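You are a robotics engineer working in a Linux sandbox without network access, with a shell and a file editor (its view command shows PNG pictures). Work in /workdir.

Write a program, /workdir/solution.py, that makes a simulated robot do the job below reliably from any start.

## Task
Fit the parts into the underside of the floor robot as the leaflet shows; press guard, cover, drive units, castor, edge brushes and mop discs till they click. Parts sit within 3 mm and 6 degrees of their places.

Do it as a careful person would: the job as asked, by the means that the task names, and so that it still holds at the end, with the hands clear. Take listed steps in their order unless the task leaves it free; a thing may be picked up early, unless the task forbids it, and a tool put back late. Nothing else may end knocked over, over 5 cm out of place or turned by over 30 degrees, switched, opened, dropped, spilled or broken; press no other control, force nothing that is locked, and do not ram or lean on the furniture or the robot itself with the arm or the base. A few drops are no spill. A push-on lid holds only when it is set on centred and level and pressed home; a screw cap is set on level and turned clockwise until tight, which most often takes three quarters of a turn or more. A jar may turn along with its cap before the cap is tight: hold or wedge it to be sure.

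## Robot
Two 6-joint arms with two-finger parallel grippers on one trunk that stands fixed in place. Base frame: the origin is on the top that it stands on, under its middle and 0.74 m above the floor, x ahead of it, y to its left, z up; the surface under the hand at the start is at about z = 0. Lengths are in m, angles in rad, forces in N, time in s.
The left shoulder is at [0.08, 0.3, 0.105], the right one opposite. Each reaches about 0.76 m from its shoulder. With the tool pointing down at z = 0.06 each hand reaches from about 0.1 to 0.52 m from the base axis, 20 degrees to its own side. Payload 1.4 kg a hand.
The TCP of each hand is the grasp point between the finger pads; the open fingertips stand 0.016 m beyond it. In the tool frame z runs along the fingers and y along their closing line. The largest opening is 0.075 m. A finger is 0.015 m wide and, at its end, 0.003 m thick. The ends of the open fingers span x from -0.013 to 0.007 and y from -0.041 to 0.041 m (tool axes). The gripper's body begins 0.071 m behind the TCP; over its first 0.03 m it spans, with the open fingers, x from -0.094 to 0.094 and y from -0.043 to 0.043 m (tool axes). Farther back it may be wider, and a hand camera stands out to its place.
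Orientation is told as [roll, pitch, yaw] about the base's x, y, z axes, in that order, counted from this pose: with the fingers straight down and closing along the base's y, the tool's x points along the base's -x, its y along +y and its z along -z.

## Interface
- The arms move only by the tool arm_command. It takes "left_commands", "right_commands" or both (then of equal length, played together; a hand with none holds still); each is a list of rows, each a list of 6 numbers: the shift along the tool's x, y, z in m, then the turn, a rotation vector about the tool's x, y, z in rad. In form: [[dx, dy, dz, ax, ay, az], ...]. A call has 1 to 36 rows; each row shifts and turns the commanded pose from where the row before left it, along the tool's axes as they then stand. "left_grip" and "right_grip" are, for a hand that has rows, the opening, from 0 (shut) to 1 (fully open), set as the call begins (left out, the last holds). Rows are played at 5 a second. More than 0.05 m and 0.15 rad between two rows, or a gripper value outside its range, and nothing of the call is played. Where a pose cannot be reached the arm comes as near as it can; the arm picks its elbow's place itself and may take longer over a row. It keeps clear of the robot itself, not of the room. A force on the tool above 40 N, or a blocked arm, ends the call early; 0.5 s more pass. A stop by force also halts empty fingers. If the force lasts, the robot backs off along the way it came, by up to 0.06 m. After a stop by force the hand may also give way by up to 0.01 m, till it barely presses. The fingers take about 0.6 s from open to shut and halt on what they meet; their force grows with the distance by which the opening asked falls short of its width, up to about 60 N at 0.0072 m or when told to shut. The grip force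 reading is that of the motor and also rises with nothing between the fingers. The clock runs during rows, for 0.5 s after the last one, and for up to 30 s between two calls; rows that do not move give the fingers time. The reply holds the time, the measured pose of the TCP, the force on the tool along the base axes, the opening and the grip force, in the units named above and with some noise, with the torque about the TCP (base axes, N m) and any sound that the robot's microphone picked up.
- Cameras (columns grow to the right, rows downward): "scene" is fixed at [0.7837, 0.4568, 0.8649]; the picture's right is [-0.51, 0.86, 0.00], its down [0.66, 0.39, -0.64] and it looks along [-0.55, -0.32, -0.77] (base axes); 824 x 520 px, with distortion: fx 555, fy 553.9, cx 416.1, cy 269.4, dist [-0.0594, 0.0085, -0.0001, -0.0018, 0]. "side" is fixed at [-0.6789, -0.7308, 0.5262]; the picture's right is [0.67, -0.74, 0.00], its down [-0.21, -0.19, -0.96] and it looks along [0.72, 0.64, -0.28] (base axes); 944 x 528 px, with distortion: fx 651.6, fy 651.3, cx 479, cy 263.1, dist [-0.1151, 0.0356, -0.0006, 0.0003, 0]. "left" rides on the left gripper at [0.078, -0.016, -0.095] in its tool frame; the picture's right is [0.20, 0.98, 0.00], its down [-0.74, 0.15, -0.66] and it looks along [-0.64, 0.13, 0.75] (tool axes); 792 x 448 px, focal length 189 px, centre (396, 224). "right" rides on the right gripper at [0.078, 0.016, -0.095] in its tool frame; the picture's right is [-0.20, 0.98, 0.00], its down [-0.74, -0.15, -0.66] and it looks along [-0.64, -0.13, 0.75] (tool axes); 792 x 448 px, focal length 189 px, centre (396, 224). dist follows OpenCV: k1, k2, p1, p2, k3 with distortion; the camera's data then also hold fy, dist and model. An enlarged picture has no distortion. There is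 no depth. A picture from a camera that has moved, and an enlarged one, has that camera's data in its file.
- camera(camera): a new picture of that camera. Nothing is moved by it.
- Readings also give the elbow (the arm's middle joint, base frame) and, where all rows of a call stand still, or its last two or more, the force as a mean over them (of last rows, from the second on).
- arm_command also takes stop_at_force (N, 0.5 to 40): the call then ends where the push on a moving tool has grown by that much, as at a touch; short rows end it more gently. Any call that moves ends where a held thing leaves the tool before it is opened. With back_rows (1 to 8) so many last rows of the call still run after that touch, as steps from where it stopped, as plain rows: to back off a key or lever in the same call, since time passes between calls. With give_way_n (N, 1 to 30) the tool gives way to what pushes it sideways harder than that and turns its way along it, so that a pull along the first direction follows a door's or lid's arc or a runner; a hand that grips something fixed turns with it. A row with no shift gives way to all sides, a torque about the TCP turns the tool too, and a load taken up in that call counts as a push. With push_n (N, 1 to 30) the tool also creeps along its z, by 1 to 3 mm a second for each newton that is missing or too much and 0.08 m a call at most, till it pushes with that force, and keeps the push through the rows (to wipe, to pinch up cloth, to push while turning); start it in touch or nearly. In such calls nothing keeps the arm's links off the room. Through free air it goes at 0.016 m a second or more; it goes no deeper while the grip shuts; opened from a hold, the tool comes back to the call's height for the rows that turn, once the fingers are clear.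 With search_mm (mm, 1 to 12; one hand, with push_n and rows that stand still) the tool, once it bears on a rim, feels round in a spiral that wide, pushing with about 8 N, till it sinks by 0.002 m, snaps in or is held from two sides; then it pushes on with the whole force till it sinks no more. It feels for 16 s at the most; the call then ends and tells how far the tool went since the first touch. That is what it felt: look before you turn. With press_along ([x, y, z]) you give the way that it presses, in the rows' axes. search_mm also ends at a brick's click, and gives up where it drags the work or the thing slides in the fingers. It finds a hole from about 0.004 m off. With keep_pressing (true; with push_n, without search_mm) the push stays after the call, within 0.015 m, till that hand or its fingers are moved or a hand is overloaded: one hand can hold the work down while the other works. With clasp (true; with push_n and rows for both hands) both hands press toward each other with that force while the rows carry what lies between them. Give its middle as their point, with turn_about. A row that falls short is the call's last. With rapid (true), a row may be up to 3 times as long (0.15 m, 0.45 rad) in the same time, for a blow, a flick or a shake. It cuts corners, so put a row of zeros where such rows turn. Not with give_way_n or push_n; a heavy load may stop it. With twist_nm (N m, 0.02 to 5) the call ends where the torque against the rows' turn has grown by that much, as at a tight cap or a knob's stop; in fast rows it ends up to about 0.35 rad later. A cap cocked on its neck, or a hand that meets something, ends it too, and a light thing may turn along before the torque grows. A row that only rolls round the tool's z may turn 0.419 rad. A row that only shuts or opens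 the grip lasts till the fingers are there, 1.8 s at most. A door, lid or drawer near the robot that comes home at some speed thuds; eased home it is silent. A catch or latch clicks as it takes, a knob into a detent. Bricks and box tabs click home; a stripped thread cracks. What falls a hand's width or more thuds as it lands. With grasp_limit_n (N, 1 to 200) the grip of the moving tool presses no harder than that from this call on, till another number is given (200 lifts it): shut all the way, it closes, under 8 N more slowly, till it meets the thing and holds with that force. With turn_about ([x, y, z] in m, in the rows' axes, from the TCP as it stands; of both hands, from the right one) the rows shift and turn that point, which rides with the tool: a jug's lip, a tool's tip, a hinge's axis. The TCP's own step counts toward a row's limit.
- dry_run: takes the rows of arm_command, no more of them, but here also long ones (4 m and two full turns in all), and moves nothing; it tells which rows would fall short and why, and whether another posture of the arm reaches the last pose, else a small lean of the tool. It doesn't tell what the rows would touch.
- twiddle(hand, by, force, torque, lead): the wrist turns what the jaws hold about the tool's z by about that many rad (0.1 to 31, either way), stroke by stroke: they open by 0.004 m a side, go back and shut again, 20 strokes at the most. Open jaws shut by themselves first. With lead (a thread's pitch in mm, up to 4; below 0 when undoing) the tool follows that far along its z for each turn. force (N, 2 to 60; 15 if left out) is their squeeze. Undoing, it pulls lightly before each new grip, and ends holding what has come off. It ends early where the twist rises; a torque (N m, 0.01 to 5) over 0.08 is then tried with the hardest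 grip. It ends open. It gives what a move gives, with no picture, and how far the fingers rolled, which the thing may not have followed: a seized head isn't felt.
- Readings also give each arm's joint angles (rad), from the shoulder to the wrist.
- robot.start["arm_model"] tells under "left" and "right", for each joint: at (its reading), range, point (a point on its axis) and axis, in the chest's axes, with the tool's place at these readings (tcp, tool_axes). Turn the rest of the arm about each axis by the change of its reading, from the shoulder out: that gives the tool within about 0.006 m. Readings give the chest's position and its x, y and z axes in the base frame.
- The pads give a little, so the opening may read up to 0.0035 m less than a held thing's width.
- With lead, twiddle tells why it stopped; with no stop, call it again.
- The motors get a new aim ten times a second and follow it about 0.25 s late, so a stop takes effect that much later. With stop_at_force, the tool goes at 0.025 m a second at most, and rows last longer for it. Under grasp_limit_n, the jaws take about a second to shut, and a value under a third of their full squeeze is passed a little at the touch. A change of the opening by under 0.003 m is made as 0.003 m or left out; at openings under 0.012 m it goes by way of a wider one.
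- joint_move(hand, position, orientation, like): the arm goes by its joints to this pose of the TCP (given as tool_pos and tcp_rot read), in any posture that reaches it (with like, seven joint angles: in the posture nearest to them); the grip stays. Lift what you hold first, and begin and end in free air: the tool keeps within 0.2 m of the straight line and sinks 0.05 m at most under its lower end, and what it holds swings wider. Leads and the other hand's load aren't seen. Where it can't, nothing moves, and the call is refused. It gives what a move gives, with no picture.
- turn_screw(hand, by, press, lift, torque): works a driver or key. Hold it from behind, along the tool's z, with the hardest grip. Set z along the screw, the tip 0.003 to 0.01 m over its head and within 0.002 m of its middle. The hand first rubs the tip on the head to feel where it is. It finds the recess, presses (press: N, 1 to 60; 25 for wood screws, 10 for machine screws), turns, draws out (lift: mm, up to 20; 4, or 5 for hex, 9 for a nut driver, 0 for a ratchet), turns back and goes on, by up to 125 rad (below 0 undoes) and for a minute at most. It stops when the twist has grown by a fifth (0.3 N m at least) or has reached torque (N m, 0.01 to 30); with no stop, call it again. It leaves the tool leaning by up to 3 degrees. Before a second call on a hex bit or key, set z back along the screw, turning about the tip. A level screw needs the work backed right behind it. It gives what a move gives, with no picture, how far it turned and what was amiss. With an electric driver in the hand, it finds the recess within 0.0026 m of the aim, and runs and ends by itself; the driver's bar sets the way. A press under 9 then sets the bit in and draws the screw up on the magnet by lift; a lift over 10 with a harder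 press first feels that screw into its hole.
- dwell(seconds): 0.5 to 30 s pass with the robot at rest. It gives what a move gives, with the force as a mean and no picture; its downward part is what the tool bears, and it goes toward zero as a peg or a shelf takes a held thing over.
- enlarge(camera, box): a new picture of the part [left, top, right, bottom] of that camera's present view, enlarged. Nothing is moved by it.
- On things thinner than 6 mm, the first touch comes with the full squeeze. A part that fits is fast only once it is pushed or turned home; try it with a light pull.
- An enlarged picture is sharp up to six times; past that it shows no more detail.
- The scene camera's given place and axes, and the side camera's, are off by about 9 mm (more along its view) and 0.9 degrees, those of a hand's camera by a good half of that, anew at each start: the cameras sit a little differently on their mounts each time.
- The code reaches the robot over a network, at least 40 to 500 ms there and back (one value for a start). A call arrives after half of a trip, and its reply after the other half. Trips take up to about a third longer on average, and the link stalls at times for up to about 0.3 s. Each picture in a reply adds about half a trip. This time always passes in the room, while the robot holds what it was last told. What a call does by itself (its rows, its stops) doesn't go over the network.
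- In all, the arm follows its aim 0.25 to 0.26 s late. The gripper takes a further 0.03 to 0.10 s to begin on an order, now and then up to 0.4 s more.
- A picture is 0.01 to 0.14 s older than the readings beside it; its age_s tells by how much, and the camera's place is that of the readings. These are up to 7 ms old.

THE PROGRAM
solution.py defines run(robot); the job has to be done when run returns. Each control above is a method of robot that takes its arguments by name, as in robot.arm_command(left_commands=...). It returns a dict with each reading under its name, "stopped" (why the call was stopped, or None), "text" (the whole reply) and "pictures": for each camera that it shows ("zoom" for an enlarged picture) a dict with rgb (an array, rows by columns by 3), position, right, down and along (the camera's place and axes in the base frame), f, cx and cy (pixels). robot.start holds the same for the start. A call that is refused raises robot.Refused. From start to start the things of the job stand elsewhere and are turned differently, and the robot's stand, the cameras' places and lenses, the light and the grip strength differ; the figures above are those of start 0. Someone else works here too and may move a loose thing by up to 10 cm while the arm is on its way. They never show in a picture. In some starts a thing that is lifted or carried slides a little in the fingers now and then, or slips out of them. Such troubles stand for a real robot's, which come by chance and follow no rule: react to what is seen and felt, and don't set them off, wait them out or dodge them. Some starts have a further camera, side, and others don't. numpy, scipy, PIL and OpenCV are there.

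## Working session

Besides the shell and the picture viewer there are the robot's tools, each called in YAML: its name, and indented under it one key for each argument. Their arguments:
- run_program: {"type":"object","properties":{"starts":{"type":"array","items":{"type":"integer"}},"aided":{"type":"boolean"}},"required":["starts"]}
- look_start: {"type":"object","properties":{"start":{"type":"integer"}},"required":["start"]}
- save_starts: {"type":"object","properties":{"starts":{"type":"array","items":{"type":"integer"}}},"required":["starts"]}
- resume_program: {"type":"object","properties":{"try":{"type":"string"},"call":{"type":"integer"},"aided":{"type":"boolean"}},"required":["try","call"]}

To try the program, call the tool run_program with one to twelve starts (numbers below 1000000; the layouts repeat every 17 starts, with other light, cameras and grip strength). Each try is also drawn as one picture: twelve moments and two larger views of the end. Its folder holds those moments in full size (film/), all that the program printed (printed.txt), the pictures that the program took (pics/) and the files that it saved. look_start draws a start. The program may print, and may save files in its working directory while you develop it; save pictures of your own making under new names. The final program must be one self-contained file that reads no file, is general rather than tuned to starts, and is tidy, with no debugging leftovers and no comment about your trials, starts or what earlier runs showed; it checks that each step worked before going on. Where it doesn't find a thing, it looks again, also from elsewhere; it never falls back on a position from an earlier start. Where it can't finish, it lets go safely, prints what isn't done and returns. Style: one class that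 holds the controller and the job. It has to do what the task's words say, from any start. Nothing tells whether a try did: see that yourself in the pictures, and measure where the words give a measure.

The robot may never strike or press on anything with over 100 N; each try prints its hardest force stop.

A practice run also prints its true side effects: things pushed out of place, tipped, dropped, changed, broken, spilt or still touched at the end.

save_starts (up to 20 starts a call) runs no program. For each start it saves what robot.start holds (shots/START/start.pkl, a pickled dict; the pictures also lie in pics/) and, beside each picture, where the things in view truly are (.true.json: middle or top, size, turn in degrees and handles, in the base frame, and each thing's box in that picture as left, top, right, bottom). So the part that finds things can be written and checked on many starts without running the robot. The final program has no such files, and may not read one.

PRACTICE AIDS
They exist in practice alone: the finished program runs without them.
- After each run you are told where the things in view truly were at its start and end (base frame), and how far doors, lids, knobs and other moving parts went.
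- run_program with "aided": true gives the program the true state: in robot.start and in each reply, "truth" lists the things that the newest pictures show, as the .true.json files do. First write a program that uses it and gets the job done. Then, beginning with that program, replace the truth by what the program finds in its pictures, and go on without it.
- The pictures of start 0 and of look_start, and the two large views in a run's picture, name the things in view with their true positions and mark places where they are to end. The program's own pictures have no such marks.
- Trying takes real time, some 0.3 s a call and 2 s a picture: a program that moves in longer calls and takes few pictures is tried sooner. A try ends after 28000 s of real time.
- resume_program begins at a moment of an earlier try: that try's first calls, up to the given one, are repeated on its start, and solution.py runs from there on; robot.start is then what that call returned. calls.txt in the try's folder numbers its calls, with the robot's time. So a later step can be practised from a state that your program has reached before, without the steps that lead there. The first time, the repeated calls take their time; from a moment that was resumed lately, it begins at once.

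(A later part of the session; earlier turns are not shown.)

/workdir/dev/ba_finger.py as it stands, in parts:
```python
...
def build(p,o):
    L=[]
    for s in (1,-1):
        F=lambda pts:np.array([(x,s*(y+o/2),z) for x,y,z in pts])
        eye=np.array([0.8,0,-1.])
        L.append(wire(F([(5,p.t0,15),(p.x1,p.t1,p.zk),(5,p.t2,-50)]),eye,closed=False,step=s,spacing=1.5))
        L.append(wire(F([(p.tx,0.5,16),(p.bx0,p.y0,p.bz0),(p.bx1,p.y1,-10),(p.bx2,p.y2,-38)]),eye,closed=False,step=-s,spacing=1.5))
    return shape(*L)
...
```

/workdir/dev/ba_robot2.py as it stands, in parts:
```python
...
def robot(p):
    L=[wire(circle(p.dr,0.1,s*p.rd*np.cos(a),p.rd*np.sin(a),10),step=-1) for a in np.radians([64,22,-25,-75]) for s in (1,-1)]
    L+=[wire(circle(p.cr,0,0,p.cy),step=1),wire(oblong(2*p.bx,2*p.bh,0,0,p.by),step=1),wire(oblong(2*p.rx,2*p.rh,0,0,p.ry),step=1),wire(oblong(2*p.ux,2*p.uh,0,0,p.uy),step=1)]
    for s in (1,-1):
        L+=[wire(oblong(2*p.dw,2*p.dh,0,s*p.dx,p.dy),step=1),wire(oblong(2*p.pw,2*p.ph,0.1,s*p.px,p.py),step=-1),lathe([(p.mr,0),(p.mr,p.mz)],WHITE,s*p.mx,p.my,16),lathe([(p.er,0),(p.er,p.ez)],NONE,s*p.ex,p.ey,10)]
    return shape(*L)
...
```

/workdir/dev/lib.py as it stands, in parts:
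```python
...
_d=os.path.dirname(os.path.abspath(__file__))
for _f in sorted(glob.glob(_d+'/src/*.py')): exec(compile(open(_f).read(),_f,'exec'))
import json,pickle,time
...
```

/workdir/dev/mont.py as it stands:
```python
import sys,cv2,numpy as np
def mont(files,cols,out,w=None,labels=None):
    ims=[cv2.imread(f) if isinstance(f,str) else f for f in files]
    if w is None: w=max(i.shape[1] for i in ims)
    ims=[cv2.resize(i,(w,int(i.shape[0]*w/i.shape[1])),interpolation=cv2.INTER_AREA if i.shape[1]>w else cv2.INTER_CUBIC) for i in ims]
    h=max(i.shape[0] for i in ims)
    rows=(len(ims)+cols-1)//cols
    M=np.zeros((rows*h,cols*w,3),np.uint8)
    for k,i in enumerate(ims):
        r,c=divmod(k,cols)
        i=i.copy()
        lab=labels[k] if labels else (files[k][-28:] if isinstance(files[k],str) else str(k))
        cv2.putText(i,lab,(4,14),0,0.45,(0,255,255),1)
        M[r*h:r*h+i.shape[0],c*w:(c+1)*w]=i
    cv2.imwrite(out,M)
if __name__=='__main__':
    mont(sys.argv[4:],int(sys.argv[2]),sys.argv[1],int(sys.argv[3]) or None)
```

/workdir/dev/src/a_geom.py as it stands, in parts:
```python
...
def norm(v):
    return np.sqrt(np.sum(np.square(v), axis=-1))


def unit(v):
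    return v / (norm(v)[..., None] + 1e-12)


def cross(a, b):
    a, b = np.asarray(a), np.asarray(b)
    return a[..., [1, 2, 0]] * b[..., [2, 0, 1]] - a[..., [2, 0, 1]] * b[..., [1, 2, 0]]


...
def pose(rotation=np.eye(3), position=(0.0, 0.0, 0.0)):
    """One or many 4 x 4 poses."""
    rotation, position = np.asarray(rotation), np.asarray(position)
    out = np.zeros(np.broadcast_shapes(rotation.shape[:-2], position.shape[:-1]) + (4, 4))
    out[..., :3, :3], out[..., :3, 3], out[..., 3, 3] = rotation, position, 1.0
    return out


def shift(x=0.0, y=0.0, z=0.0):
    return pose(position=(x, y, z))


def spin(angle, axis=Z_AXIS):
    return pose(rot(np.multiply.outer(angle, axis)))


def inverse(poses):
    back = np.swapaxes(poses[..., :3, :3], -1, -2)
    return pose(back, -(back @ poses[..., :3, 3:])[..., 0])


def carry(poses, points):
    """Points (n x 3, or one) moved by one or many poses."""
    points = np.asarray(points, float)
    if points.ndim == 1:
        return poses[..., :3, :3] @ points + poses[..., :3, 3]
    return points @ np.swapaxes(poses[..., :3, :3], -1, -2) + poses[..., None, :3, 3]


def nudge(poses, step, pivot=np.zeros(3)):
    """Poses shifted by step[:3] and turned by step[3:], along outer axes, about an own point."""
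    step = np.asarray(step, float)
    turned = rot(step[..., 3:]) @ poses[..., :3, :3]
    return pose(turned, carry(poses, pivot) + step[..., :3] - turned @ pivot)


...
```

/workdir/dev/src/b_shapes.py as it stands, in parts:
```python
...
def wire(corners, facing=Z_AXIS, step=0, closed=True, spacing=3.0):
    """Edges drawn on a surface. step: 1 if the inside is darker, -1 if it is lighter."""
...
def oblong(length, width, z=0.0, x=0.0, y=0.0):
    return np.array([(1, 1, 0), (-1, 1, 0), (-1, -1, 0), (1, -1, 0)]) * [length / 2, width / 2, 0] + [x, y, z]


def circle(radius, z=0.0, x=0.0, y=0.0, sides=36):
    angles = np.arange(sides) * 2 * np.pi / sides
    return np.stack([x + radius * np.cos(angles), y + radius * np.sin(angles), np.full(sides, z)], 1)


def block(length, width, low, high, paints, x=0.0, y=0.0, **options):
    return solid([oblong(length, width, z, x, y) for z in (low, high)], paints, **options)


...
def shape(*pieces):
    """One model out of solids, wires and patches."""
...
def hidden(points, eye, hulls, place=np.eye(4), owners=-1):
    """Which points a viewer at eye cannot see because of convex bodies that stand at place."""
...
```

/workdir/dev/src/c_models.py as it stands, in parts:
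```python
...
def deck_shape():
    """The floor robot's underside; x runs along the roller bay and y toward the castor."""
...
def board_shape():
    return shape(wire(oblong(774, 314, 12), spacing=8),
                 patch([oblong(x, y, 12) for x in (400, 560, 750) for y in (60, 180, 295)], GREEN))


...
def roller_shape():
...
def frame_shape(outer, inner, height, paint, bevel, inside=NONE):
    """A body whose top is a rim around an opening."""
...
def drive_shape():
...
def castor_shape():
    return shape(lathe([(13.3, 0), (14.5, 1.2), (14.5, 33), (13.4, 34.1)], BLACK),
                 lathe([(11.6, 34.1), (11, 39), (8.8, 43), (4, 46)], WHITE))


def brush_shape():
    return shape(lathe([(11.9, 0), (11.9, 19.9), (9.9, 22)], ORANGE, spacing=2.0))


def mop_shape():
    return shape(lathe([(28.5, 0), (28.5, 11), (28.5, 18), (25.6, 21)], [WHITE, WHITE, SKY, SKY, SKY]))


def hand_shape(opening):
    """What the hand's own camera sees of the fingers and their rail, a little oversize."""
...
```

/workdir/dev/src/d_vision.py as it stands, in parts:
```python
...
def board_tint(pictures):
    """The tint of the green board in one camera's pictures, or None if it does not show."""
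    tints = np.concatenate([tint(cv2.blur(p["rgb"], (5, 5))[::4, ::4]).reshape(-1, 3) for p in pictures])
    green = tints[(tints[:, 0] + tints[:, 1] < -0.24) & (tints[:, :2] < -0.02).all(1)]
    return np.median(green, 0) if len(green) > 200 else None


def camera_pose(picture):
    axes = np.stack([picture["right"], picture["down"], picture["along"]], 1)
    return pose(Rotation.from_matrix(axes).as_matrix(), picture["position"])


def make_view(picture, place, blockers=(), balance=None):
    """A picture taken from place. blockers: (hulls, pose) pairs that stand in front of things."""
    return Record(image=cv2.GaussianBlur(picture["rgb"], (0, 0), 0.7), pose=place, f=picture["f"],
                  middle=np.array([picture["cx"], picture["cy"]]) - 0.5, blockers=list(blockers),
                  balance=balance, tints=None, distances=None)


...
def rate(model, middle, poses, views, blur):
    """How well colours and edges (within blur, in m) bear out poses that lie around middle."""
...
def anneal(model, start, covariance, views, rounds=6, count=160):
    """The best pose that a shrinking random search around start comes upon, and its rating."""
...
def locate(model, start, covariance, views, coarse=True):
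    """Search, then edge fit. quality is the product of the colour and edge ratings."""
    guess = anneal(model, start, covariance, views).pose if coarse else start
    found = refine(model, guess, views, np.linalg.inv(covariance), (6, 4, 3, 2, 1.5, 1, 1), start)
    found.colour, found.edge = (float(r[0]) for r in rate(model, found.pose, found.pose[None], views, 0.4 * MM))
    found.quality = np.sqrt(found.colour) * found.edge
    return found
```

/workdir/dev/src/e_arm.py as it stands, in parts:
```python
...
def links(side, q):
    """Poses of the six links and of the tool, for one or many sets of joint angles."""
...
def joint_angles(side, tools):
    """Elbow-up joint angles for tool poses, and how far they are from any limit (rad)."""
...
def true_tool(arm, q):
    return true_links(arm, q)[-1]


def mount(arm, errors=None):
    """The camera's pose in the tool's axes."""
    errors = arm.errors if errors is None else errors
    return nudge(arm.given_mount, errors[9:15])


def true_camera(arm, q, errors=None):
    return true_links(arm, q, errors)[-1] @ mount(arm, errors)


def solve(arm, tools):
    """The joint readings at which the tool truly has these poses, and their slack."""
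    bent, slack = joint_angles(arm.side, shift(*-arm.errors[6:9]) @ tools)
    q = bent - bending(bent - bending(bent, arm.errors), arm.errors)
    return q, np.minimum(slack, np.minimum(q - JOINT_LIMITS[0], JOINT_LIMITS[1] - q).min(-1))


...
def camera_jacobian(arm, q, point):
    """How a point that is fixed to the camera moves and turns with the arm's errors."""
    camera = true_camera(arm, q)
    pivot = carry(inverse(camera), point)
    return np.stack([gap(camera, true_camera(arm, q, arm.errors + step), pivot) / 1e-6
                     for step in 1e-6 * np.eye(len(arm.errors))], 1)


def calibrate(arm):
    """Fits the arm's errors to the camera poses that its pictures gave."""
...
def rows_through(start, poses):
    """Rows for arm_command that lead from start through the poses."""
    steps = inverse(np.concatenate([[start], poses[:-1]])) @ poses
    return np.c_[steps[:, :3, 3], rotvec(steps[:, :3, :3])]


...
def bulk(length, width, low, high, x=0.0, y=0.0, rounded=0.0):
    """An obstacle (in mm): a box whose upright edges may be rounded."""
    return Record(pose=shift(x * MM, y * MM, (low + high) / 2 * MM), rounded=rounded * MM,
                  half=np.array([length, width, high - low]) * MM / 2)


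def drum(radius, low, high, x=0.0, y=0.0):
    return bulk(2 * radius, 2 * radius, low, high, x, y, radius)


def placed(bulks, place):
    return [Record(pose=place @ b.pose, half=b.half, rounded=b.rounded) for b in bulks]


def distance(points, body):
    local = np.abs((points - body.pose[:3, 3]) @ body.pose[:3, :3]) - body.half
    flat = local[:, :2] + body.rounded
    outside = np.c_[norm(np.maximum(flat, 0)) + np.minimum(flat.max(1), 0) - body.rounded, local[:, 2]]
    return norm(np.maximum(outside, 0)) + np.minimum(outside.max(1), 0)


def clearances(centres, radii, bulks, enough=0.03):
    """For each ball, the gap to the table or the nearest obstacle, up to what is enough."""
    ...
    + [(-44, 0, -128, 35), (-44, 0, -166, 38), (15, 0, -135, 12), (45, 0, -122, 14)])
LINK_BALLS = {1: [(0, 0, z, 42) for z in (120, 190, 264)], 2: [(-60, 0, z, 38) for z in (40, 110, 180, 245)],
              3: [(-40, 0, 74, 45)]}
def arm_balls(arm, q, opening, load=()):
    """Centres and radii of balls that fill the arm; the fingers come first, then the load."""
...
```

View /workdir/tmp/m1.png

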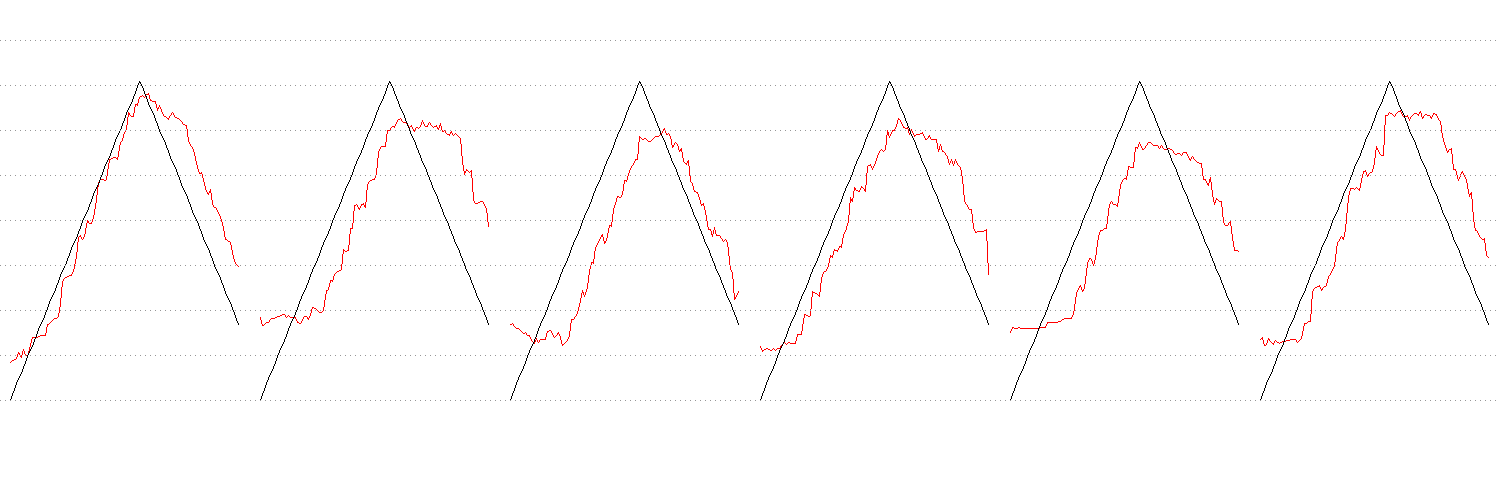

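```bash
cd /workdir/dev
cat > src/f_parts.py <<'E'


# ---------------------------------------------------------------- the parts and how they are held

LYING = spin(np.pi / 2, X_AXIS)
PINCH = 10 * MM


def grips(width, height, leans, across=Y_AXIS, seats=True):
    """Tool poses in a part's axes that pinch it at a height, leaning about the closing line."""
    out = []
    for lean, flip in product(np.radians(leans), (0, np.pi)):
        upright = spin(flip + np.arctan2(-across[0], across[1])) @ pose(TOOL_DOWN)
        rise = max(0.0, 6 * np.cos(lean) + 5.5 * abs(np.sin(lean)) - 6) if abs(lean) < 0.6 else 0.0
        out.append(Record(pose=shift(z=(height + rise) * MM) @ upright @ spin(lean, Y_AXIS) @ shift(z=-PINCH),
                          width=width * MM, lean=lean, seats=seats))
    return out


def part_kind(name, model, bulks, holds, seats, mouth, turns=2, cap=False, clicks=False, lying=None, pushes=((0, 0),)):
    """seats: (x, y, z) of the part's foot on the deck. mouth: the height at which it meets its seat.

    turns: how many ways round it fits. cap: it goes over its seat, not into it.
    lying: the turn that lays it on its side. pushes: where a fingertip presses it home.
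    """
    corners = np.concatenate([carry(b.pose, b.half * way) [None] for b in bulks for way in product((-1, 0, 1), repeat=3)])
    for body in bulks:
        for _ in range(3 * (body.rounded > 0)):
            local = carry(inverse(body.pose), corners)
            inward = np.where(distance(corners, body) > 1e-6, np.maximum(distance(corners, body), 0), 0)
            corners = corners - (len(bulks) == 1) * inward[:, None] * unit(local * [1, 1, 0])
    return Record(name=name, model=model, bulks=bulks, grips=holds, corners=np.unique(corners.round(5), axis=0),
                  seats=[shift(*np.multiply(seat, MM)) for seat in seats], mouth=mouth * MM, turns=turns,
                  cap=cap, clicks=clicks, lying=lying, pushes=np.multiply(pushes, MM), round=turns > 2,
                  height=model.high[2])


def part_kinds():
    """The kinds of parts in the order of the leaflet."""
    slight = (0, 10, -10, 20, -20, 30, -30)
    steep = [sign * lean for lean in (40, 45, 50, 70, 90, 110) for sign in (1, -1)]
    pair = (1, -1)
    return [
        part_kind("brush roller", roller_shape(), [bulk(148, 33, 0, 31)], grips(31, 16.5, slight),
                  [(0, -2, -14)], 0, turns=1, pushes=[(68, 0), (-68, 0)]),
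        part_kind("roller guard", frame_shape((164, 48.5), (122.5, 33.5), 13.3, GREY, 0.4), [bulk(164, 49, 0, 13)],
                  grips(49, 9.5, slight), [(0, -2, 0)], 8, cap=True, clicks=True, pushes=[(71, 0), (-71, 0)]),
        part_kind("battery", shape(block(71, 37, 0, 32, NAVY, bevel=1.0)), [bulk(71, 37, 0, 32)],
                  grips(37, 21, slight), [(0, 68, -24)], 0),
        part_kind("battery cover", shape(block(80, 46, 0, 12.2, SLATE, bevel=1.0)), [bulk(80, 46, 0, 12)],
                  grips(46, 9, slight), [(0, 68, 0)], 8, cap=True, clicks=True),
        part_kind("drive unit", drive_shape(), [bulk(29, 71, 0, 34), bulk(18, 44, 34, 53)],
                  grips(29, 22, slight, X_AXIS) + grips(71, 21, steep, seats=False),
                  [(108 * side, -4, -24) for side in pair], 0, clicks=True, lying=ALONG_X),
        part_kind("castor", castor_shape(), [drum(14.5, 0, 46)],
                  grips(29, 22, slight, X_AXIS) + grips(29, 22, steep, X_AXIS, seats=False),
                  [(0, 116, -24)], 0, turns=24, clicks=True, lying=LYING),
        part_kind("dust box", frame_shape((66, 52), (60.8, 46.7), 34, CLEAR, 0.3, CLEAR), [bulk(66, 52, 0, 34)],
                  grips(52, 23, slight), [(0, -80, -24)], 0, pushes=[(31.5, 0), (-31.5, 0)]),
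        part_kind("filter", frame_shape((59, 45), (52.3, 38.2), 19.2, ORANGE, 1.0, WHITE), [bulk(59, 45, 0, 19)],
                  grips(45, 15, slight), [(0, -80, 0)], 10),
        part_kind("edge brush", brush_shape(), [drum(12, 0, 22), drum(36, 0, 6)], grips(24, 16, slight),
                  [(84 * side, 83, 0) for side in pair], 11, turns=24, cap=True, clicks=True),
        part_kind("mop disc", mop_shape(), [drum(28.5, 0, 21)], grips(57, 13, slight),
                  [(69 * side, -82, 0) for side in pair], 10, turns=24, cap=True, clicks=True)]


DECK_BULKS = [drum(140, -61, 0)] + [drum(r, 0, 12, side * x, y) for side in (1, -1)
                                    for r, x, y in ((8, 69, -82), (5, 84, 83))]
STAND_BULKS = [drum(55, 0, 80), drum(40, 0, 900)] + [
    body for y in (300, -300) for body in (drum(60, 0, 150, 60, y), bulk(100, 220, 0, 22, 60, y))]


def spins(kind):
    return spin(np.arange(kind.turns) * 2 * np.pi / kind.turns)


def yaw_of(place):
    return np.arctan2(place[1, 0], place[0, 0])


def level(place, height):
    """The same place and yaw, lying flat at a height."""
    return shift(place[0, 3], place[1, 3], height) @ spin(yaw_of(place))


def tilt_of(place):
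    return np.arccos(np.clip(place[..., 2, 2], -1, 1))


def raised(poses, height):
    return shift(z=height) @ poses
E
python3 - <<'E'
f='/workdir/dev/src/f_parts.py'; s=open(f).read()
a=s.index('    corners = np.concatenate([carry(b.pose'); b=s.index('    return Record(name=name')
s=s[:a]+'''    ways = np.array(list(product((-1.0, 0.0, 1.0), (-1.0, 0.0, 1.0), (-1.0, 1.0))))
    rims = np.c_[unit(ways[:, :2]), ways[:, 2]]
    corners = np.concatenate([carry(b.pose, b.half * (rims if b.rounded else ways)) for b in bulks])
'''+s[b:].replace("corners=np.unique(corners.round(5), axis=0),","corners=corners,")
open(f,'w').write(s)
E
cat > src/g_control.py <<'E'


# ---------------------------------------------------------------- the controller and the job

FRICTION = np.array([5.0, 13.0, 17.0, 11.0, 13.0, 12.0]) * 1e-3
FULL_OPENING = 75 * MM
HOVER = 45 * MM


class Assembler:
    """Drives both arms and fits the parts. A step that fails raises RuntimeError."""

    def __init__(self, robot):
        self.robot = robot
        self.kinds = part_kinds()
        self.deck_model = deck_shape()
        self.deck = self.board = self.leaflet = None
        self.parts = []
        self.clicked = False
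        self.random = np.random.default_rng(1)
        self.arms = [self.make_arm(name, side) for name, side in (("left", 1.0), ("right", -1.0))]

    # -------------------------------------------------------- moving

    def make_arm(self, name, side):
        start = self.robot.start
        arm = Record(name=name, side=side, errors=np.zeros(len(ERROR_SIGMAS)), covariance=np.diag(ERROR_SIGMAS ** 2),
                     sightings=[], balance=None, part=None, held=None, adrift=True)
        self.read(arm, start)
        arm.aim = arm.q
        arm.given_mount = inverse(links(side, arm.q)[-1]) @ camera_pose(start["pictures"][name])
        arm.rest = np.array([-0.85, -0.55, 1.75, 1.2, np.pi / 2, 0.0])
        q = self.random.uniform([-1.7, -0.9, 0.6, -0.2, 0.7, -1.9], [1.7, 1.2, 2.5, 1.45, 2.45, 1.9], (12000, 6))
        tools = links(side, q)[-1]
        arm.postures = q[(tools[:, 2, 2] < -0.55) & (tools[:, 2, 3] > 0.1) & (tools[:, 2, 3] < 0.3)]
        return arm

    def read(self, arm, reply):
        turn = Rotation.from_euler("xyz", reply[arm.name + "_tcp_rot"]).as_matrix()
        arm.q = joint_angles(arm.side, pose(turn @ TOOL_DOWN, reply[arm.name + "_tool_pos"]))[0]
        arm.opening = reply[arm.name + "_opening"]
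        arm.force = np.array(reply.get(arm.name + "_mean force", reply[arm.name + "_wrist_force"]))
        self.clicked |= "click" in reply["text"].lower()

    def play(self, arm, aims, opening=None, **options):
        """Commands the joints through the aims, one a row. False if the arm was stopped."""
        aims = np.clip(np.atleast_2d(aims), *JOINT_LIMITS)
        if opening is not None:
            options[arm.name + "_grip"] = float(np.clip(opening / FULL_OPENING, 0, 1))
        while True:
            steps = np.diff(np.vstack([arm.aim, aims]), axis=0)
            rows = rows_through(links(arm.side, arm.aim)[-1], links(arm.side, aims)[-1])
            long = np.flatnonzero((norm(rows[:, :3]) > 0.048) | (norm(rows[:, 3:]) > 0.145))
            if not len(long):
                break
            aims = np.insert(aims, long, aims[long] - steps[long] / 2, axis=0)
        for first in range(0, len(rows), 36):
            reply = self.robot.arm_command(**{arm.name + "_commands": rows[first:first + 36].tolist()}, **options)
            self.read(arm, reply)
            arm.aim = aims[:first + 36][-1]
            if reply["stopped"] or "push_n" in options:
                arm.aim, arm.adrift = arm.q, True
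                return not reply["stopped"]
        return True

    def anchor(self, arm):
        """Makes the commanded pose known again after a call that changed it by itself."""
        tool = links(arm.side, arm.q)[-1]
        angles = Rotation.from_matrix(tool[:3, :3] @ TOOL_DOWN).as_euler("xyz")
        try:
            reply = self.robot.joint_move(hand=arm.name, position=tool[:3, 3].tolist(), orientation=angles.tolist(),
                                          like=np.insert(arm.q, 2, 0.0).tolist())
        except self.robot.Refused:
            return
        arm.aim, arm.adrift = arm.q, bool(reply["stopped"])
        self.read(arm, reply)

    def set_grip(self, arm, opening, **options):
        self.play(arm, np.tile(arm.aim, (4, 1)), opening, **options)

    def glide(self, arm, tool, step=6 * MM, **options):
        """Moves in a straight line, each joint's aim leading it by its friction."""
        start = true_tool(arm, arm.q)
        way = gap(start, tool)
        count = int(max(norm(way[:3]) / step, norm(way[3:]) / (8 * step))) + 2
        shares = np.sin(np.arange(count + 1) / count * np.pi / 2) ** 2
        path = solve(arm, nudge(start, np.outer(shares, way)))[0]
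        rates = np.diff(path, axis=0) / np.diff(shares)[:, None]
        aims = path[1:] + FRICTION * np.sign(rates) * (np.abs(rates) > 0.002)
        return self.play(arm, np.vstack([aims, aims[-1]]), **options)

    def settle(self, arm, tool, tolerance=0.9 * MM, tries=5, pivot=np.zeros(3)):
        """Works off what is left of a move with those joints that are worth breaking loose."""
        subsets = np.array(list(product((0.0, 1.0), repeat=6)))
        weights = np.r_[1, 1, 0.7, 0.08, 0.08, 0.08]
        for attempt in range(tries + 1):
            now = true_tool(arm, arm.q)
            miss = gap(now, tool, pivot) * weights
            if norm(miss) < tolerance or attempt == tries:
                break
            effect = gap(now, true_tool(arm, arm.q + 1e-6 * np.eye(6)), pivot).T * weights[:, None] / 1e-6
            moves = (np.linalg.pinv(effect * subsets[:, None]) @ miss) * subsets
            scatter = np.maximum(0.0015, 0.005 - np.abs(moves)) * subsets * norm(effect.T)
            move = moves[np.argmin(norm(miss - moves @ effect.T) ** 2 + norm(scatter) ** 2)]
            if not move.any():
                break
            way, lead = np.sign(move), arm.aim - arm.q
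            aim = arm.q + np.where(way != 0, move + way * np.clip(lead * way, FRICTION, 2 * FRICTION + 0.01), 0.6 * lead)
            self.play(arm, [(arm.aim + aim) / 2, aim, aim])
        return norm(miss)

    def reach(self, arm, tool, **options):
        self.glide(arm, tool)
        return self.settle(arm, tool, **options)

    # -------------------------------------------------------- keeping clear

    def obstacles(self, arm=None, without=()):
        bulks = list(STAND_BULKS)
        if self.deck is not None:
            bulks += placed(DECK_BULKS, self.deck) + placed([bulk(780, 320, 0, 12)], self.board)
            bulks += placed([bulk(430, 200, -130, 0, y=95)], self.leaflet @ spin(np.radians(66), X_AXIS) @ shift(y=0.05))
            bulks += placed([bulk(430, 120, -130, 0, y=55)], self.leaflet @ spin(np.radians(66), X_AXIS))
        for part in self.parts:
            if part not in without and part.pose is not None:
                bulks += placed(part.kind.bulks, part.pose)
        for other in self.arms if arm else ():
            if other is not arm:
                centres, radii = arm_balls(other, other.q, other.opening)
                large = radii > 12 * MM
                bulks += [placed([drum(r + 10, -r - 10, r + 10)], shift(*c))[0] for c, r in zip(centres[large], radii[large] / MM)]
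        return bulks

    def room(self, arm, q, bulks):
        """The least gap between the arm, with what it holds, and anything else."""
        load = () if arm.part is None else np.pad(carry(arm.held, arm.part.kind.corners), ((0, 0), (0, 1)))
        return clearances(*arm_balls(arm, q, arm.opening, load), bulks).min(-1)

    def route(self, arm, goal):
        """Joint angles to pass through on a free way to goal."""
        bulks = self.obstacles(arm, [arm.part])
        ends = np.array([arm.q, goal])
        tools = true_tool(arm, ends)
        allowed = self.room(arm, ends, bulks) - 3 * MM
        lifts = [np.clip(solve(arm, raised(tools, height))[0], *(JOINT_LIMITS + [[0.05], [-0.05]]))
                 for height in (0.03, 0.07, 0.12)]
        high = arm.postures[links(arm.side, arm.postures)[-1][:, 2, 3] > 0.2]
        detours = high[np.argsort(norm(high - ends[0]) + norm(high - ends[1]))[:40:5]]
        nodes = np.vstack([ends, *lifts, detours])
        paths = [[0, *up, *over, *down, 1] for up in ([], [2], [4], [6]) for down in ([], [3], [5], [7])
                 for over in [[]] + [[k] for k in range(8, len(nodes))]]
        paths.sort(key=lambda path: norm(np.diff(nodes[path], axis=0) * [2, 2, 2, 1, 1, 0.5]).sum() + 0.1 * len(path))
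        margins = {}

        def margin(a, b):
            if (a, b) not in margins:
                q = np.linspace(nodes[a], nodes[b], 4 + int(norm(nodes[b] - nodes[a]) / 0.05))
                away = norm(true_tool(arm, q)[:, None, :3, 3] - tools[:, :3, 3])
                needed = np.minimum((allowed + 0.25 * away).min(1), 24 * MM)
                margins[a, b] = (self.room(arm, q, bulks) - needed).min()
            return margins[a, b]

        for shortfall in (0, 6 * MM, 12 * MM):
            for path in paths:
                if all(margin(a, b) >= -shortfall for a, b in zip(path, path[1:])):
                    return nodes[path[1:]]
        raise RuntimeError(f"the {arm.name} arm has no free way")

    def travel(self, arm, goal, opening=None):
        """Goes by a free way to these joint angles."""
        for node in self.route(arm, goal):
            steps = gap(*(links(arm.side, np.linspace(arm.q, node, 9)[part])[-1] for part in (slice(8), slice(1, 9))))
            count = int(8 * max(norm(steps[:, :3]).max() / 0.028, norm(steps[:, 3:]).max() / 0.085)) + 2
            shares = np.sin(np.arange(1, count + 1) / count * np.pi / 2) ** 2
            lead = 0.8 * FRICTION * np.tanh((node - arm.q) / 0.01)
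            if not self.play(arm, np.vstack([arm.q + np.outer(shares, node - arm.q) + lead, node + lead])):
                raise RuntimeError(f"the {arm.name} arm was stopped on its way")
            if arm.adrift and self.room(arm, arm.q, self.obstacles(arm, [arm.part])) > 20 * MM:
                self.anchor(arm)
        if opening is not None and abs(opening - arm.opening) > 2 * MM:
            self.set_grip(arm, opening)

    def take_over(self, arm):
        """Sends the other arm out of the way."""
        for other in self.arms:
            if other is not arm and norm(other.q - other.rest) > 0.15:
                self.travel(other, other.rest)
E
cat > src/h_look.py <<'E'

    # -------------------------------------------------------- looking

    def enlarge(self, camera, given, place, points):
        """An enlarged picture of what a camera at place, with the given data, shows of the points."""
        local = carry(inverse(place), points)
        spots = local[:, :2] / np.maximum(local[:, 2:], 0.02) * given["f"] + [given["cx"], given["cy"]]
        size = np.array(given["rgb"].shape[1::-1], float)
        low, high = np.clip(spots.min(0), 0, size), np.clip(spots.max(0), 0, size)
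        extent = size * np.clip(((high - low) / size).max(), 0.18, 1.0)
        corner = np.clip((low + high - extent) / 2, 0, size - extent)
        box = np.r_[corner, corner + extent].round().astype(int).tolist()
        return self.robot.enlarge(camera=camera, box=box)["pictures"]["zoom"]

    def look(self, arm, points):
        """The hand camera's view of the points."""
        picture = self.enlarge(arm.name, self.robot.start["pictures"][arm.name], true_camera(arm, arm.q), points)
        arm.q = joint_angles(arm.side, camera_pose(picture) @ inverse(arm.given_mount))[0]
        if arm.balance is None:
            arm.balance = board_tint([picture, self.robot.start["pictures"][arm.name]])
        if arm.balance is None:
            raise RuntimeError(f"the {arm.name} camera does not show the board")
        hand = (hand_shape(arm.opening).hulls, true_tool(arm, arm.q))
        return make_view(picture, true_camera(arm, arm.q), [hand], arm.balance)

    def covered(self, view, without=()):
        """The same view with the known parts, but for some, as things that block the sight."""
        parts = [(p.kind.model.hulls, p.pose) for p in self.parts if p not in without and p.pose is not None]
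        return Record(**{**vars(view), "blockers": view.blockers + parts})

    def viewpoints(self, arm, points, best_distance, count=1, unlike=(), shares=0.6):
        """Free postures, unlike each other and those given, from which the camera sees the points."""
        q = arm.postures
        tools = true_tool(arm, q)
        cameras = tools @ mount(arm)
        local = carry(inverse(cameras), points)
        slopes = local[..., :2] / np.maximum(local[..., 2:], 0.01)
        seen = (np.abs(slopes[..., 0]) < 1.5) & (np.abs(slopes[..., 1]) < 1.1)
        in_tool = carry(inverse(tools), points)
        seen &= ~hidden(in_tool.reshape(-1, 3), mount(arm)[:3, 3], hand_shape(arm.opening).hulls).reshape(seen.shape)
        sight = cameras[:, :3, 3] - points.mean(0)
        cost = (4 * (1 - seen.mean(1)) + 2 * np.abs(np.log(norm(sight) / best_distance))
                + 2.5 * (1 - unit(sight)[:, 2]) + 0.3 * norm(slopes.mean(1)))
        order = np.argsort(cost)[:400]
        order = order[seen[order].mean(1) >= shares]
        order = order[self.room(arm, q[order], self.obstacles(arm)) > 28 * MM]
        chosen, taken = [], list(unlike)
        while len(chosen) < count and len(order):
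            alike = sum(np.exp(-(norm((q[order] - other) * [2, 2, 2, 1.5, 1.5, 0.7]) / 1.2) ** 2) for other in taken)
            best = order[np.argmin(cost[order] + 2 * alike)]
            chosen.append(q[best])
            taken.append(q[best])
            order = order[order != best]
        return chosen

    # -------------------------------------------------------- the floor robot and the arms' errors

    def search_deck(self, view, spots, covariance):
        """The floor robot's pose in a view, tried at the spots and at every yaw."""
        model = self.deck_model
        poses = pose(position=spots)
        poses = poses[np.argsort(-rate(model, shift(*spots.mean(0)), poses, [view], 0.01)[0])[:1]]
        middle = anneal(shape(dict(corners=model.corners, skin=model.skin, skin_normals=model.skin_normals,
                                   skin_paints=model.skin_paints), wire(circle(136))), poses[0], covariance, [view], 4).pose
        turned = middle @ spin(np.radians(np.arange(0, 360, 4)))
        scores = np.array([rate(model, place, place[None], [view], 3 * MM)[1][0] for place in turned])
        peaks = np.flatnonzero((scores >= np.roll(scores, 1)) & (scores >= np.roll(scores, -1)))
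        return max((locate(model, turned[k], covariance, [view]) for k in peaks[np.argsort(-scores[peaks])[:3]]),
                   key=lambda found: found.quality)

    def find_floor_robot(self):
        """Finds the floor robot, its board and the leaflet with the fixed cameras."""
        area = np.array([(x, y, DECK_HEIGHT) for x in np.arange(0.2, 0.56, 0.01) for y in np.arange(-0.4, 0.41, 0.01)])
        spread_of_camera = np.diag([0.012, 0.012, 0.012, 0.02, 0.02, 0.05]) ** 2
        for camera in [name for name in ("scene", "side") if name in self.robot.start["pictures"]] * 2:
            given = self.robot.start["pictures"][camera]
            place = camera_pose(given)
            picture = self.enlarge(camera, given, place, carry(shift(0.35), oblong(0.5, 1.3)))
            balance = board_tint([picture])
            if balance is None:
                continue
            wide = make_view(picture, place, balance=balance)
            scores = rate(self.deck_model, shift(*area.mean(0)), pose(position=area), [wide], 0.01)[0]
            spot = area[scores.argmax()]
            close = make_view(self.enlarge(camera, given, place, spot + circle(0.2)), place, balance=balance)
            found = self.search_deck(close, spot + np.mgrid[-3:4, -3:4, 0:1].reshape(3, -1).T * 0.01, spread_of_camera)
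            if found.quality > 0.25:
                self.deck = level(found.pose, DECK_HEIGHT)
                wide.pose = self.deck @ inverse(found.pose) @ wide.pose
                return self.find_board(wide)
        raise RuntimeError("the floor robot was not found")

    def find_board(self, view):
        model = board_shape()
        view.blockers.append((self.deck_model.hulls, self.deck))
        turned = shift(*self.deck[:2, 3]) @ spin(np.radians(np.arange(0, 180, 3)))
        start = turned[rate(model, turned[30], turned, [view], 0.01)[0].argmax()]
        self.board = level(locate(model, start, np.diag([0.02, 0.02, 0.001, 0.003, 0.003, 0.05]) ** 2, [view]).pose, 0)
        if self.board[0, 1] < 0:
            self.board = self.board @ spin(np.pi)
        self.leaflet = self.board @ shift(y=0.172)

    def sight_deck(self, arm):
        """Looks at the floor robot and, if it is made out, learns the arm's errors from that."""
        jacobian = camera_jacobian(arm, arm.q, carry(self.deck, self.deck_model.centre))
        covariance = 2 * jacobian @ arm.covariance @ jacobian.T + np.diag([1.5 * MM] * 3 + [0.006] * 3) ** 2
        margin = 2 * np.sqrt(np.trace(covariance[:3, :3]))
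        view = self.look(arm, carry(self.deck, circle(0.145 + margin)))
        found = locate(self.deck_model, self.deck, covariance, [view])
        if found.quality < 0.5 and margin > 0.02:
            spots = self.deck[:3, 3] + np.mgrid[-6:7, -6:7, 0:1].reshape(3, -1).T * 0.01
            found = self.search_deck(view, spots, covariance)
        if found.quality < 0.45 or found.count < 120:
            return False
        camera = self.deck @ inverse(found.pose) @ view.pose
        lever = np.eye(6)
        lever[:3, 3:] = cross(camera[:3, 3] - carry(self.deck, self.deck_model.centre), np.eye(3))
        lever[:3, 3:] = -lever[:3, 3:].T
        scatter = lever @ np.linalg.inv(found.information) @ lever.T * 4 + np.diag([0.6 * MM] * 3 + [0.0025] * 3) ** 2
        arm.sightings.append(Record(q=arm.q, camera=camera, weight=np.linalg.cholesky(np.linalg.inv(scatter)).T))
        calibrate(arm)
        return True

    def learn_arm(self, arm, wanted=9):
        self.take_over(arm)
        points = carry(self.deck, np.vstack([circle(0.12, sides=12), circle(0.06, sides=6)]))
        tried = []
        while len(arm.sightings) < wanted and len(tried) < 2 * wanted:
            for q in self.viewpoints(arm, points, 0.25, unlike=tried):
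                self.travel(arm, q, FULL_OPENING)
                self.sight_deck(arm)
            tried.append(arm.q)
        if len(arm.sightings) < 4:
            raise RuntimeError(f"the {arm.name} camera does not make out the floor robot")

    def prepare(self):
        for arm in self.arms:
            self.anchor(arm)
            self.play(arm, arm.q + np.outer(np.linspace(0.25, 1, 4), [0, -0.25, 0.1, -0.1, 0, 0]))
            self.travel(arm, arm.rest)
        self.find_floor_robot()
        for arm in self.arms:
            self.learn_arm(arm)
E
cat > /workdir/solution.py <<'E'
import sys; sys.path.insert(0,'/workdir/dev')
from lib import *
def run(robot):
    t0=time.time(); J=Assembler(robot); J.prepare()
    print('deck',J.deck[:3,3]*1e3,np.degrees(yaw_of(J.deck)),'board',J.board[:3,3]*1e3,np.degrees(yaw_of(J.board)),time.time()-t0,time.process_time())
    for a in J.arms:
        r=np.array([gap(s.camera,true_camera(a,s.q)) for s in a.sightings])*1e3
        print(len(a.sightings),np.round(a.errors*1e3),r.std(0))
E
python3 - <<'E'
f='/workdir/dev/lib.py'; s=open(f).read()
s=s.replace("for _f in sorted(glob.glob(_d+'/src/*.py')): exec(compile(open(_f).read(),_f,'exec'))","""_src=''.join(open(_f).read() for _f in sorted(glob.glob(_d+'/src/*.py')))
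import hashlib; _f=f'{_d}/../tmp/all_{hashlib.md5(_src.encode()).hexdigest()[:6]}.py'
if not os.path.exists(_f): open(_f,'w').write(_src)
exec(compile(_src,_f,'exec'))""")
s="import os\nos.environ['OPENBLAS_NUM_THREADS']='1'\n"+s+"\ncv2.setNumThreads(1)\n"
open(f,'w').write(s)
E
cat > t.py <<'E'
from lib import *
st=pickle.load(open('../shots/0/start.pkl','rb')); J=Assembler(Record(start=st)); a=J.arms[0]
print(len(a.postures),links(1,a.rest)[-1],true_tool(a,a.q+[0,-.25,.1,-.1,0,0])[:3,3], J.room(a,a.rest,J.obstacles(a)))
print(J.route(a,a.rest))
for k in J.kinds: print(k.name,len(k.grips),len(k.corners),k.height)
E
python3 t.py
```

```text
1741 [[-0.49 -0.75  0.45  0.2 ]
 [-0.55  0.66  0.51  0.46]
 [-0.68  0.   -0.74  0.27]
 [ 0.    0.    0.    1.  ]] [0.39 0.29 0.17] 0.015302942647140709
[[-0.85 -0.55  1.75  1.2   1.57  0.  ]]
brush roller 14 18 0.030877570201673997
roller guard 14 18 0.013300000000000001
battery 14 18 0.032
battery cover 14 18 0.012199999999999999
drive unit 38 36 0.0525
castor 38 18 0.046
dust box 14 18 0.034
filter 14 18 0.0192
edge brush 14 36 0.022
mop disc 14 18 0.021
```

```bash
cd /workdir/dev; sed -i 's/for z in (120, 190, 264)\]/for z in (190, 264)]/' src/e_arm.py; sed -i 's/drum(60, 0, 150, 60, y)/drum(55, 0, 140, 65, y)/' src/f_parts.py; python3 t.py | sed -n 4p
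```

```text
 [ 0.    0.    0.    1.  ]] [0.39 0.29 0.17] 0.03
```

run_program:
  starts: [0,2]

```text
start 0: the program ran to its end; ended at 169 s after 55 calls; force stops 0; side effects: none; picture: runs/011_start0/film.png
truly, at the start (base frame, m): floor robot middle [0.343, 0.17, 0.049], turned -90.0 degrees; brush roller middle [0.455, 0.416, 0.028], turned 101.0 degrees; battery pack middle [0.292, 0.421, 0.028], turned 178.0 degrees; dust box middle [0.33, -0.04, 0.029], turned -90.0 degrees; filter cassette middle [0.485, -0.18, 0.022], turned -17.0 degrees; roller guard middle [0.375, 0.44, 0.019], turned -90.0 degrees; battery cover middle [0.195, 0.39, 0.018], turned 149.0 degrees; drive unit middle [0.435, -0.02, 0.039], turned -90.0 degrees; edge brush middle [0.287, 0.5, 0.023], turned -90.0 degrees; mop disc middle [0.144, -0.072, 0.011], turned -118.0 degrees; drive unit middle [0.427, -0.09, 0.026], turned 44.0 degrees; edge brush middle [0.207, 0.534, 0.023], turned -81.0 degrees; mop disc middle [0.256, -0.038, 0.023], turned -6.0 degrees; ball castor middle [0.382, -0.191, 0.026], turned -141.0 degrees; floor robot board middle [0.335, 0.17, 0.006], turned -90.0 degrees; floor robot leaflet middle [0.612, 0.173, 0.133], turned -91.0 degrees
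truly, at the end (base frame, m): floor robot middle [0.343, 0.17, 0.049], turned -90.0 degrees; brush roller middle [0.455, 0.416, 0.028], turned 101.0 degrees; battery pack middle [0.292, 0.421, 0.028], turned 178.0 degrees; dust box middle [0.33, -0.04, 0.029], turned -90.0 degrees; filter cassette middle [0.485, -0.18, 0.022], turned -17.0 degrees; roller guard middle [0.375, 0.44, 0.019], turned -90.0 degrees; battery cover middle [0.195, 0.39, 0.018], turned 149.0 degrees; drive unit middle [0.435, -0.02, 0.039], turned -90.0 degrees; edge brush middle [0.287, 0.5, 0.023], turned -90.0 degrees; mop disc middle [0.144, -0.072, 0.011], turned -118.0 degrees; drive unit middle [0.427, -0.09, 0.026], turned 44.0 degrees; edge brush middle [0.207, 0.534, 0.023], turned -81.0 degrees; mop disc middle [0.256, -0.038, 0.023], turned -6.0 degrees; ball castor middle [0.382, -0.191, 0.026], turned -141.0 degrees; floor robot board middle [0.335, 0.17, 0.006], turned -90.0 degrees; teal card box right lid wing middle [-0.017, 0.096, -0.103], turned to 0.0 degrees (shut 90.0, open 0.0)
truly, parts that move: teal card box right back ear turns from 90 (shut) to 0 (open) degrees: 0 at the start, 0 to 0 on the way, 0 at the end; teal card box right side turns from 90 (shut) to 0 (open) degrees: 0 at the start, 0 to 0 on the way, 0 at the end; teal card box right front ear turns from 90 (shut) to 0 (open) degrees: -0 at the start, -0 to -0 on the way, -0 at the end; teal card box right lid wing turns from 90 (shut) to 0 (open) degrees: 0 at the start, 0 to 0 on the way, 0 at the end
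deck [346.12 178.26  73.  ] -89.50122567004924 board [339.53 178.81   0.  ] -89.69926151623623 65.49892044067383 10.326647469
9 [-13.  -6.   2. -52.  -1.   4. -10.   4.   0.   6.  -4.  -3.  -2.  -1.   1.   8.   3.  -1.] [0.73 0.75 0.53 4.11 4.66 3.62]
9 [ -3.   2.   5. -35.  -7. -85.  -5.  11.  -2.  -4.  -1.   7.   2.   2.  -2.   4.  -3.  -1.] [1.1  0.62 1.32 2.35 2.08 5.28]

start 2: the program ran to its end; ended at 180 s after 61 calls; force stops 0; side effects: none; picture: runs/011_start2/film.png
truly, at the start (base frame, m): floor robot middle [0.342, -0.017, 0.049], turned 95.0 degrees; brush roller middle [0.45, 0.24, 0.028], turned -90.0 degrees; battery pack middle [0.3, 0.185, 0.028], turned -90.0 degrees; dust box middle [0.33, -0.24, 0.029], turned -90.0 degrees; filter cassette middle [0.428, -0.411, 0.022], turned -55.0 degrees; roller guard middle [0.375, 0.24, 0.019], turned -90.0 degrees; battery cover middle [0.03, 0.135, 0.006], turned -140.0 degrees; drive unit middle [0.435, -0.22, 0.039], turned -90.0 degrees; edge brush middle [0.287, 0.27, 0.023], turned -4.0 degrees; mop disc middle [0.182, -0.225, 0.023], turned -99.0 degrees; drive unit middle [0.414, -0.292, 0.026], turned 30.0 degrees; edge brush middle [0.195, 0.346, 0.023], turned 104.0 degrees; mop disc middle [0.213, -0.342, 0.023], turned -123.0 degrees; ball castor middle [0.326, -0.503, 0.014], turned 74.0 degrees; floor robot board middle [0.335, -0.03, 0.006], turned -90.0 degrees; floor robot leaflet middle [0.605, -0.03, 0.133], turned -90.0 degrees
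truly, at the end (base frame, m): floor robot middle [0.342, -0.017, 0.049], turned 95.0 degrees; brush roller middle [0.45, 0.24, 0.028], turned -90.0 degrees; battery pack middle [0.3, 0.185, 0.028], turned -90.0 degrees; dust box middle [0.33, -0.24, 0.029], turned -90.0 degrees; filter cassette middle [0.428, -0.411, 0.022], turned -55.0 degrees; roller guard middle [0.375, 0.24, 0.019], turned -90.0 degrees; battery cover middle [0.03, 0.135, 0.006], turned -140.0 degrees; drive unit middle [0.435, -0.22, 0.039], turned -90.0 degrees; edge brush middle [0.287, 0.27, 0.023], turned -4.0 degrees; mop disc middle [0.182, -0.225, 0.023], turned -99.0 degrees; drive unit middle [0.414, -0.292, 0.026], turned 30.0 degrees; edge brush middle [0.195, 0.346, 0.023], turned 104.0 degrees; mop disc middle [0.213, -0.342, 0.023], turned -123.0 degrees; ball castor middle [0.326, -0.503, 0.014], turned 74.0 degrees; floor robot board middle [0.335, -0.03, 0.006], turned -90.0 degrees; grey goods tray middle [0.082, -0.33, -0.099], turned -90.0 degrees
truly, parts that move: teal card box right front ear turns from 90 (shut) to 0 (open) degrees: -0 at the start, -0 to -0 on the way, -0 at the end
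deck [352.67 -16.89  73.  ] 94.36672339654525 board [341.12 -26.49   0.  ] -90.53532584042615 74.40812134742737 12.374959456
9 [-13.   0.   2. -12. -37. -30.   8.   2.  -2.  -2.   3.  -2.  -6. -11.  -0.   3.   2.   3.] [1.04 0.75 1.   2.86 3.53 2.93]
9 [-17.   2. -15.  45. -35.  71.  12.  -3.  -7.   4.   0.   1.  -8.  -1.   2.   2.   4.   6.] [0.66 0.7  0.73 2.38 2.93 2.25]
```

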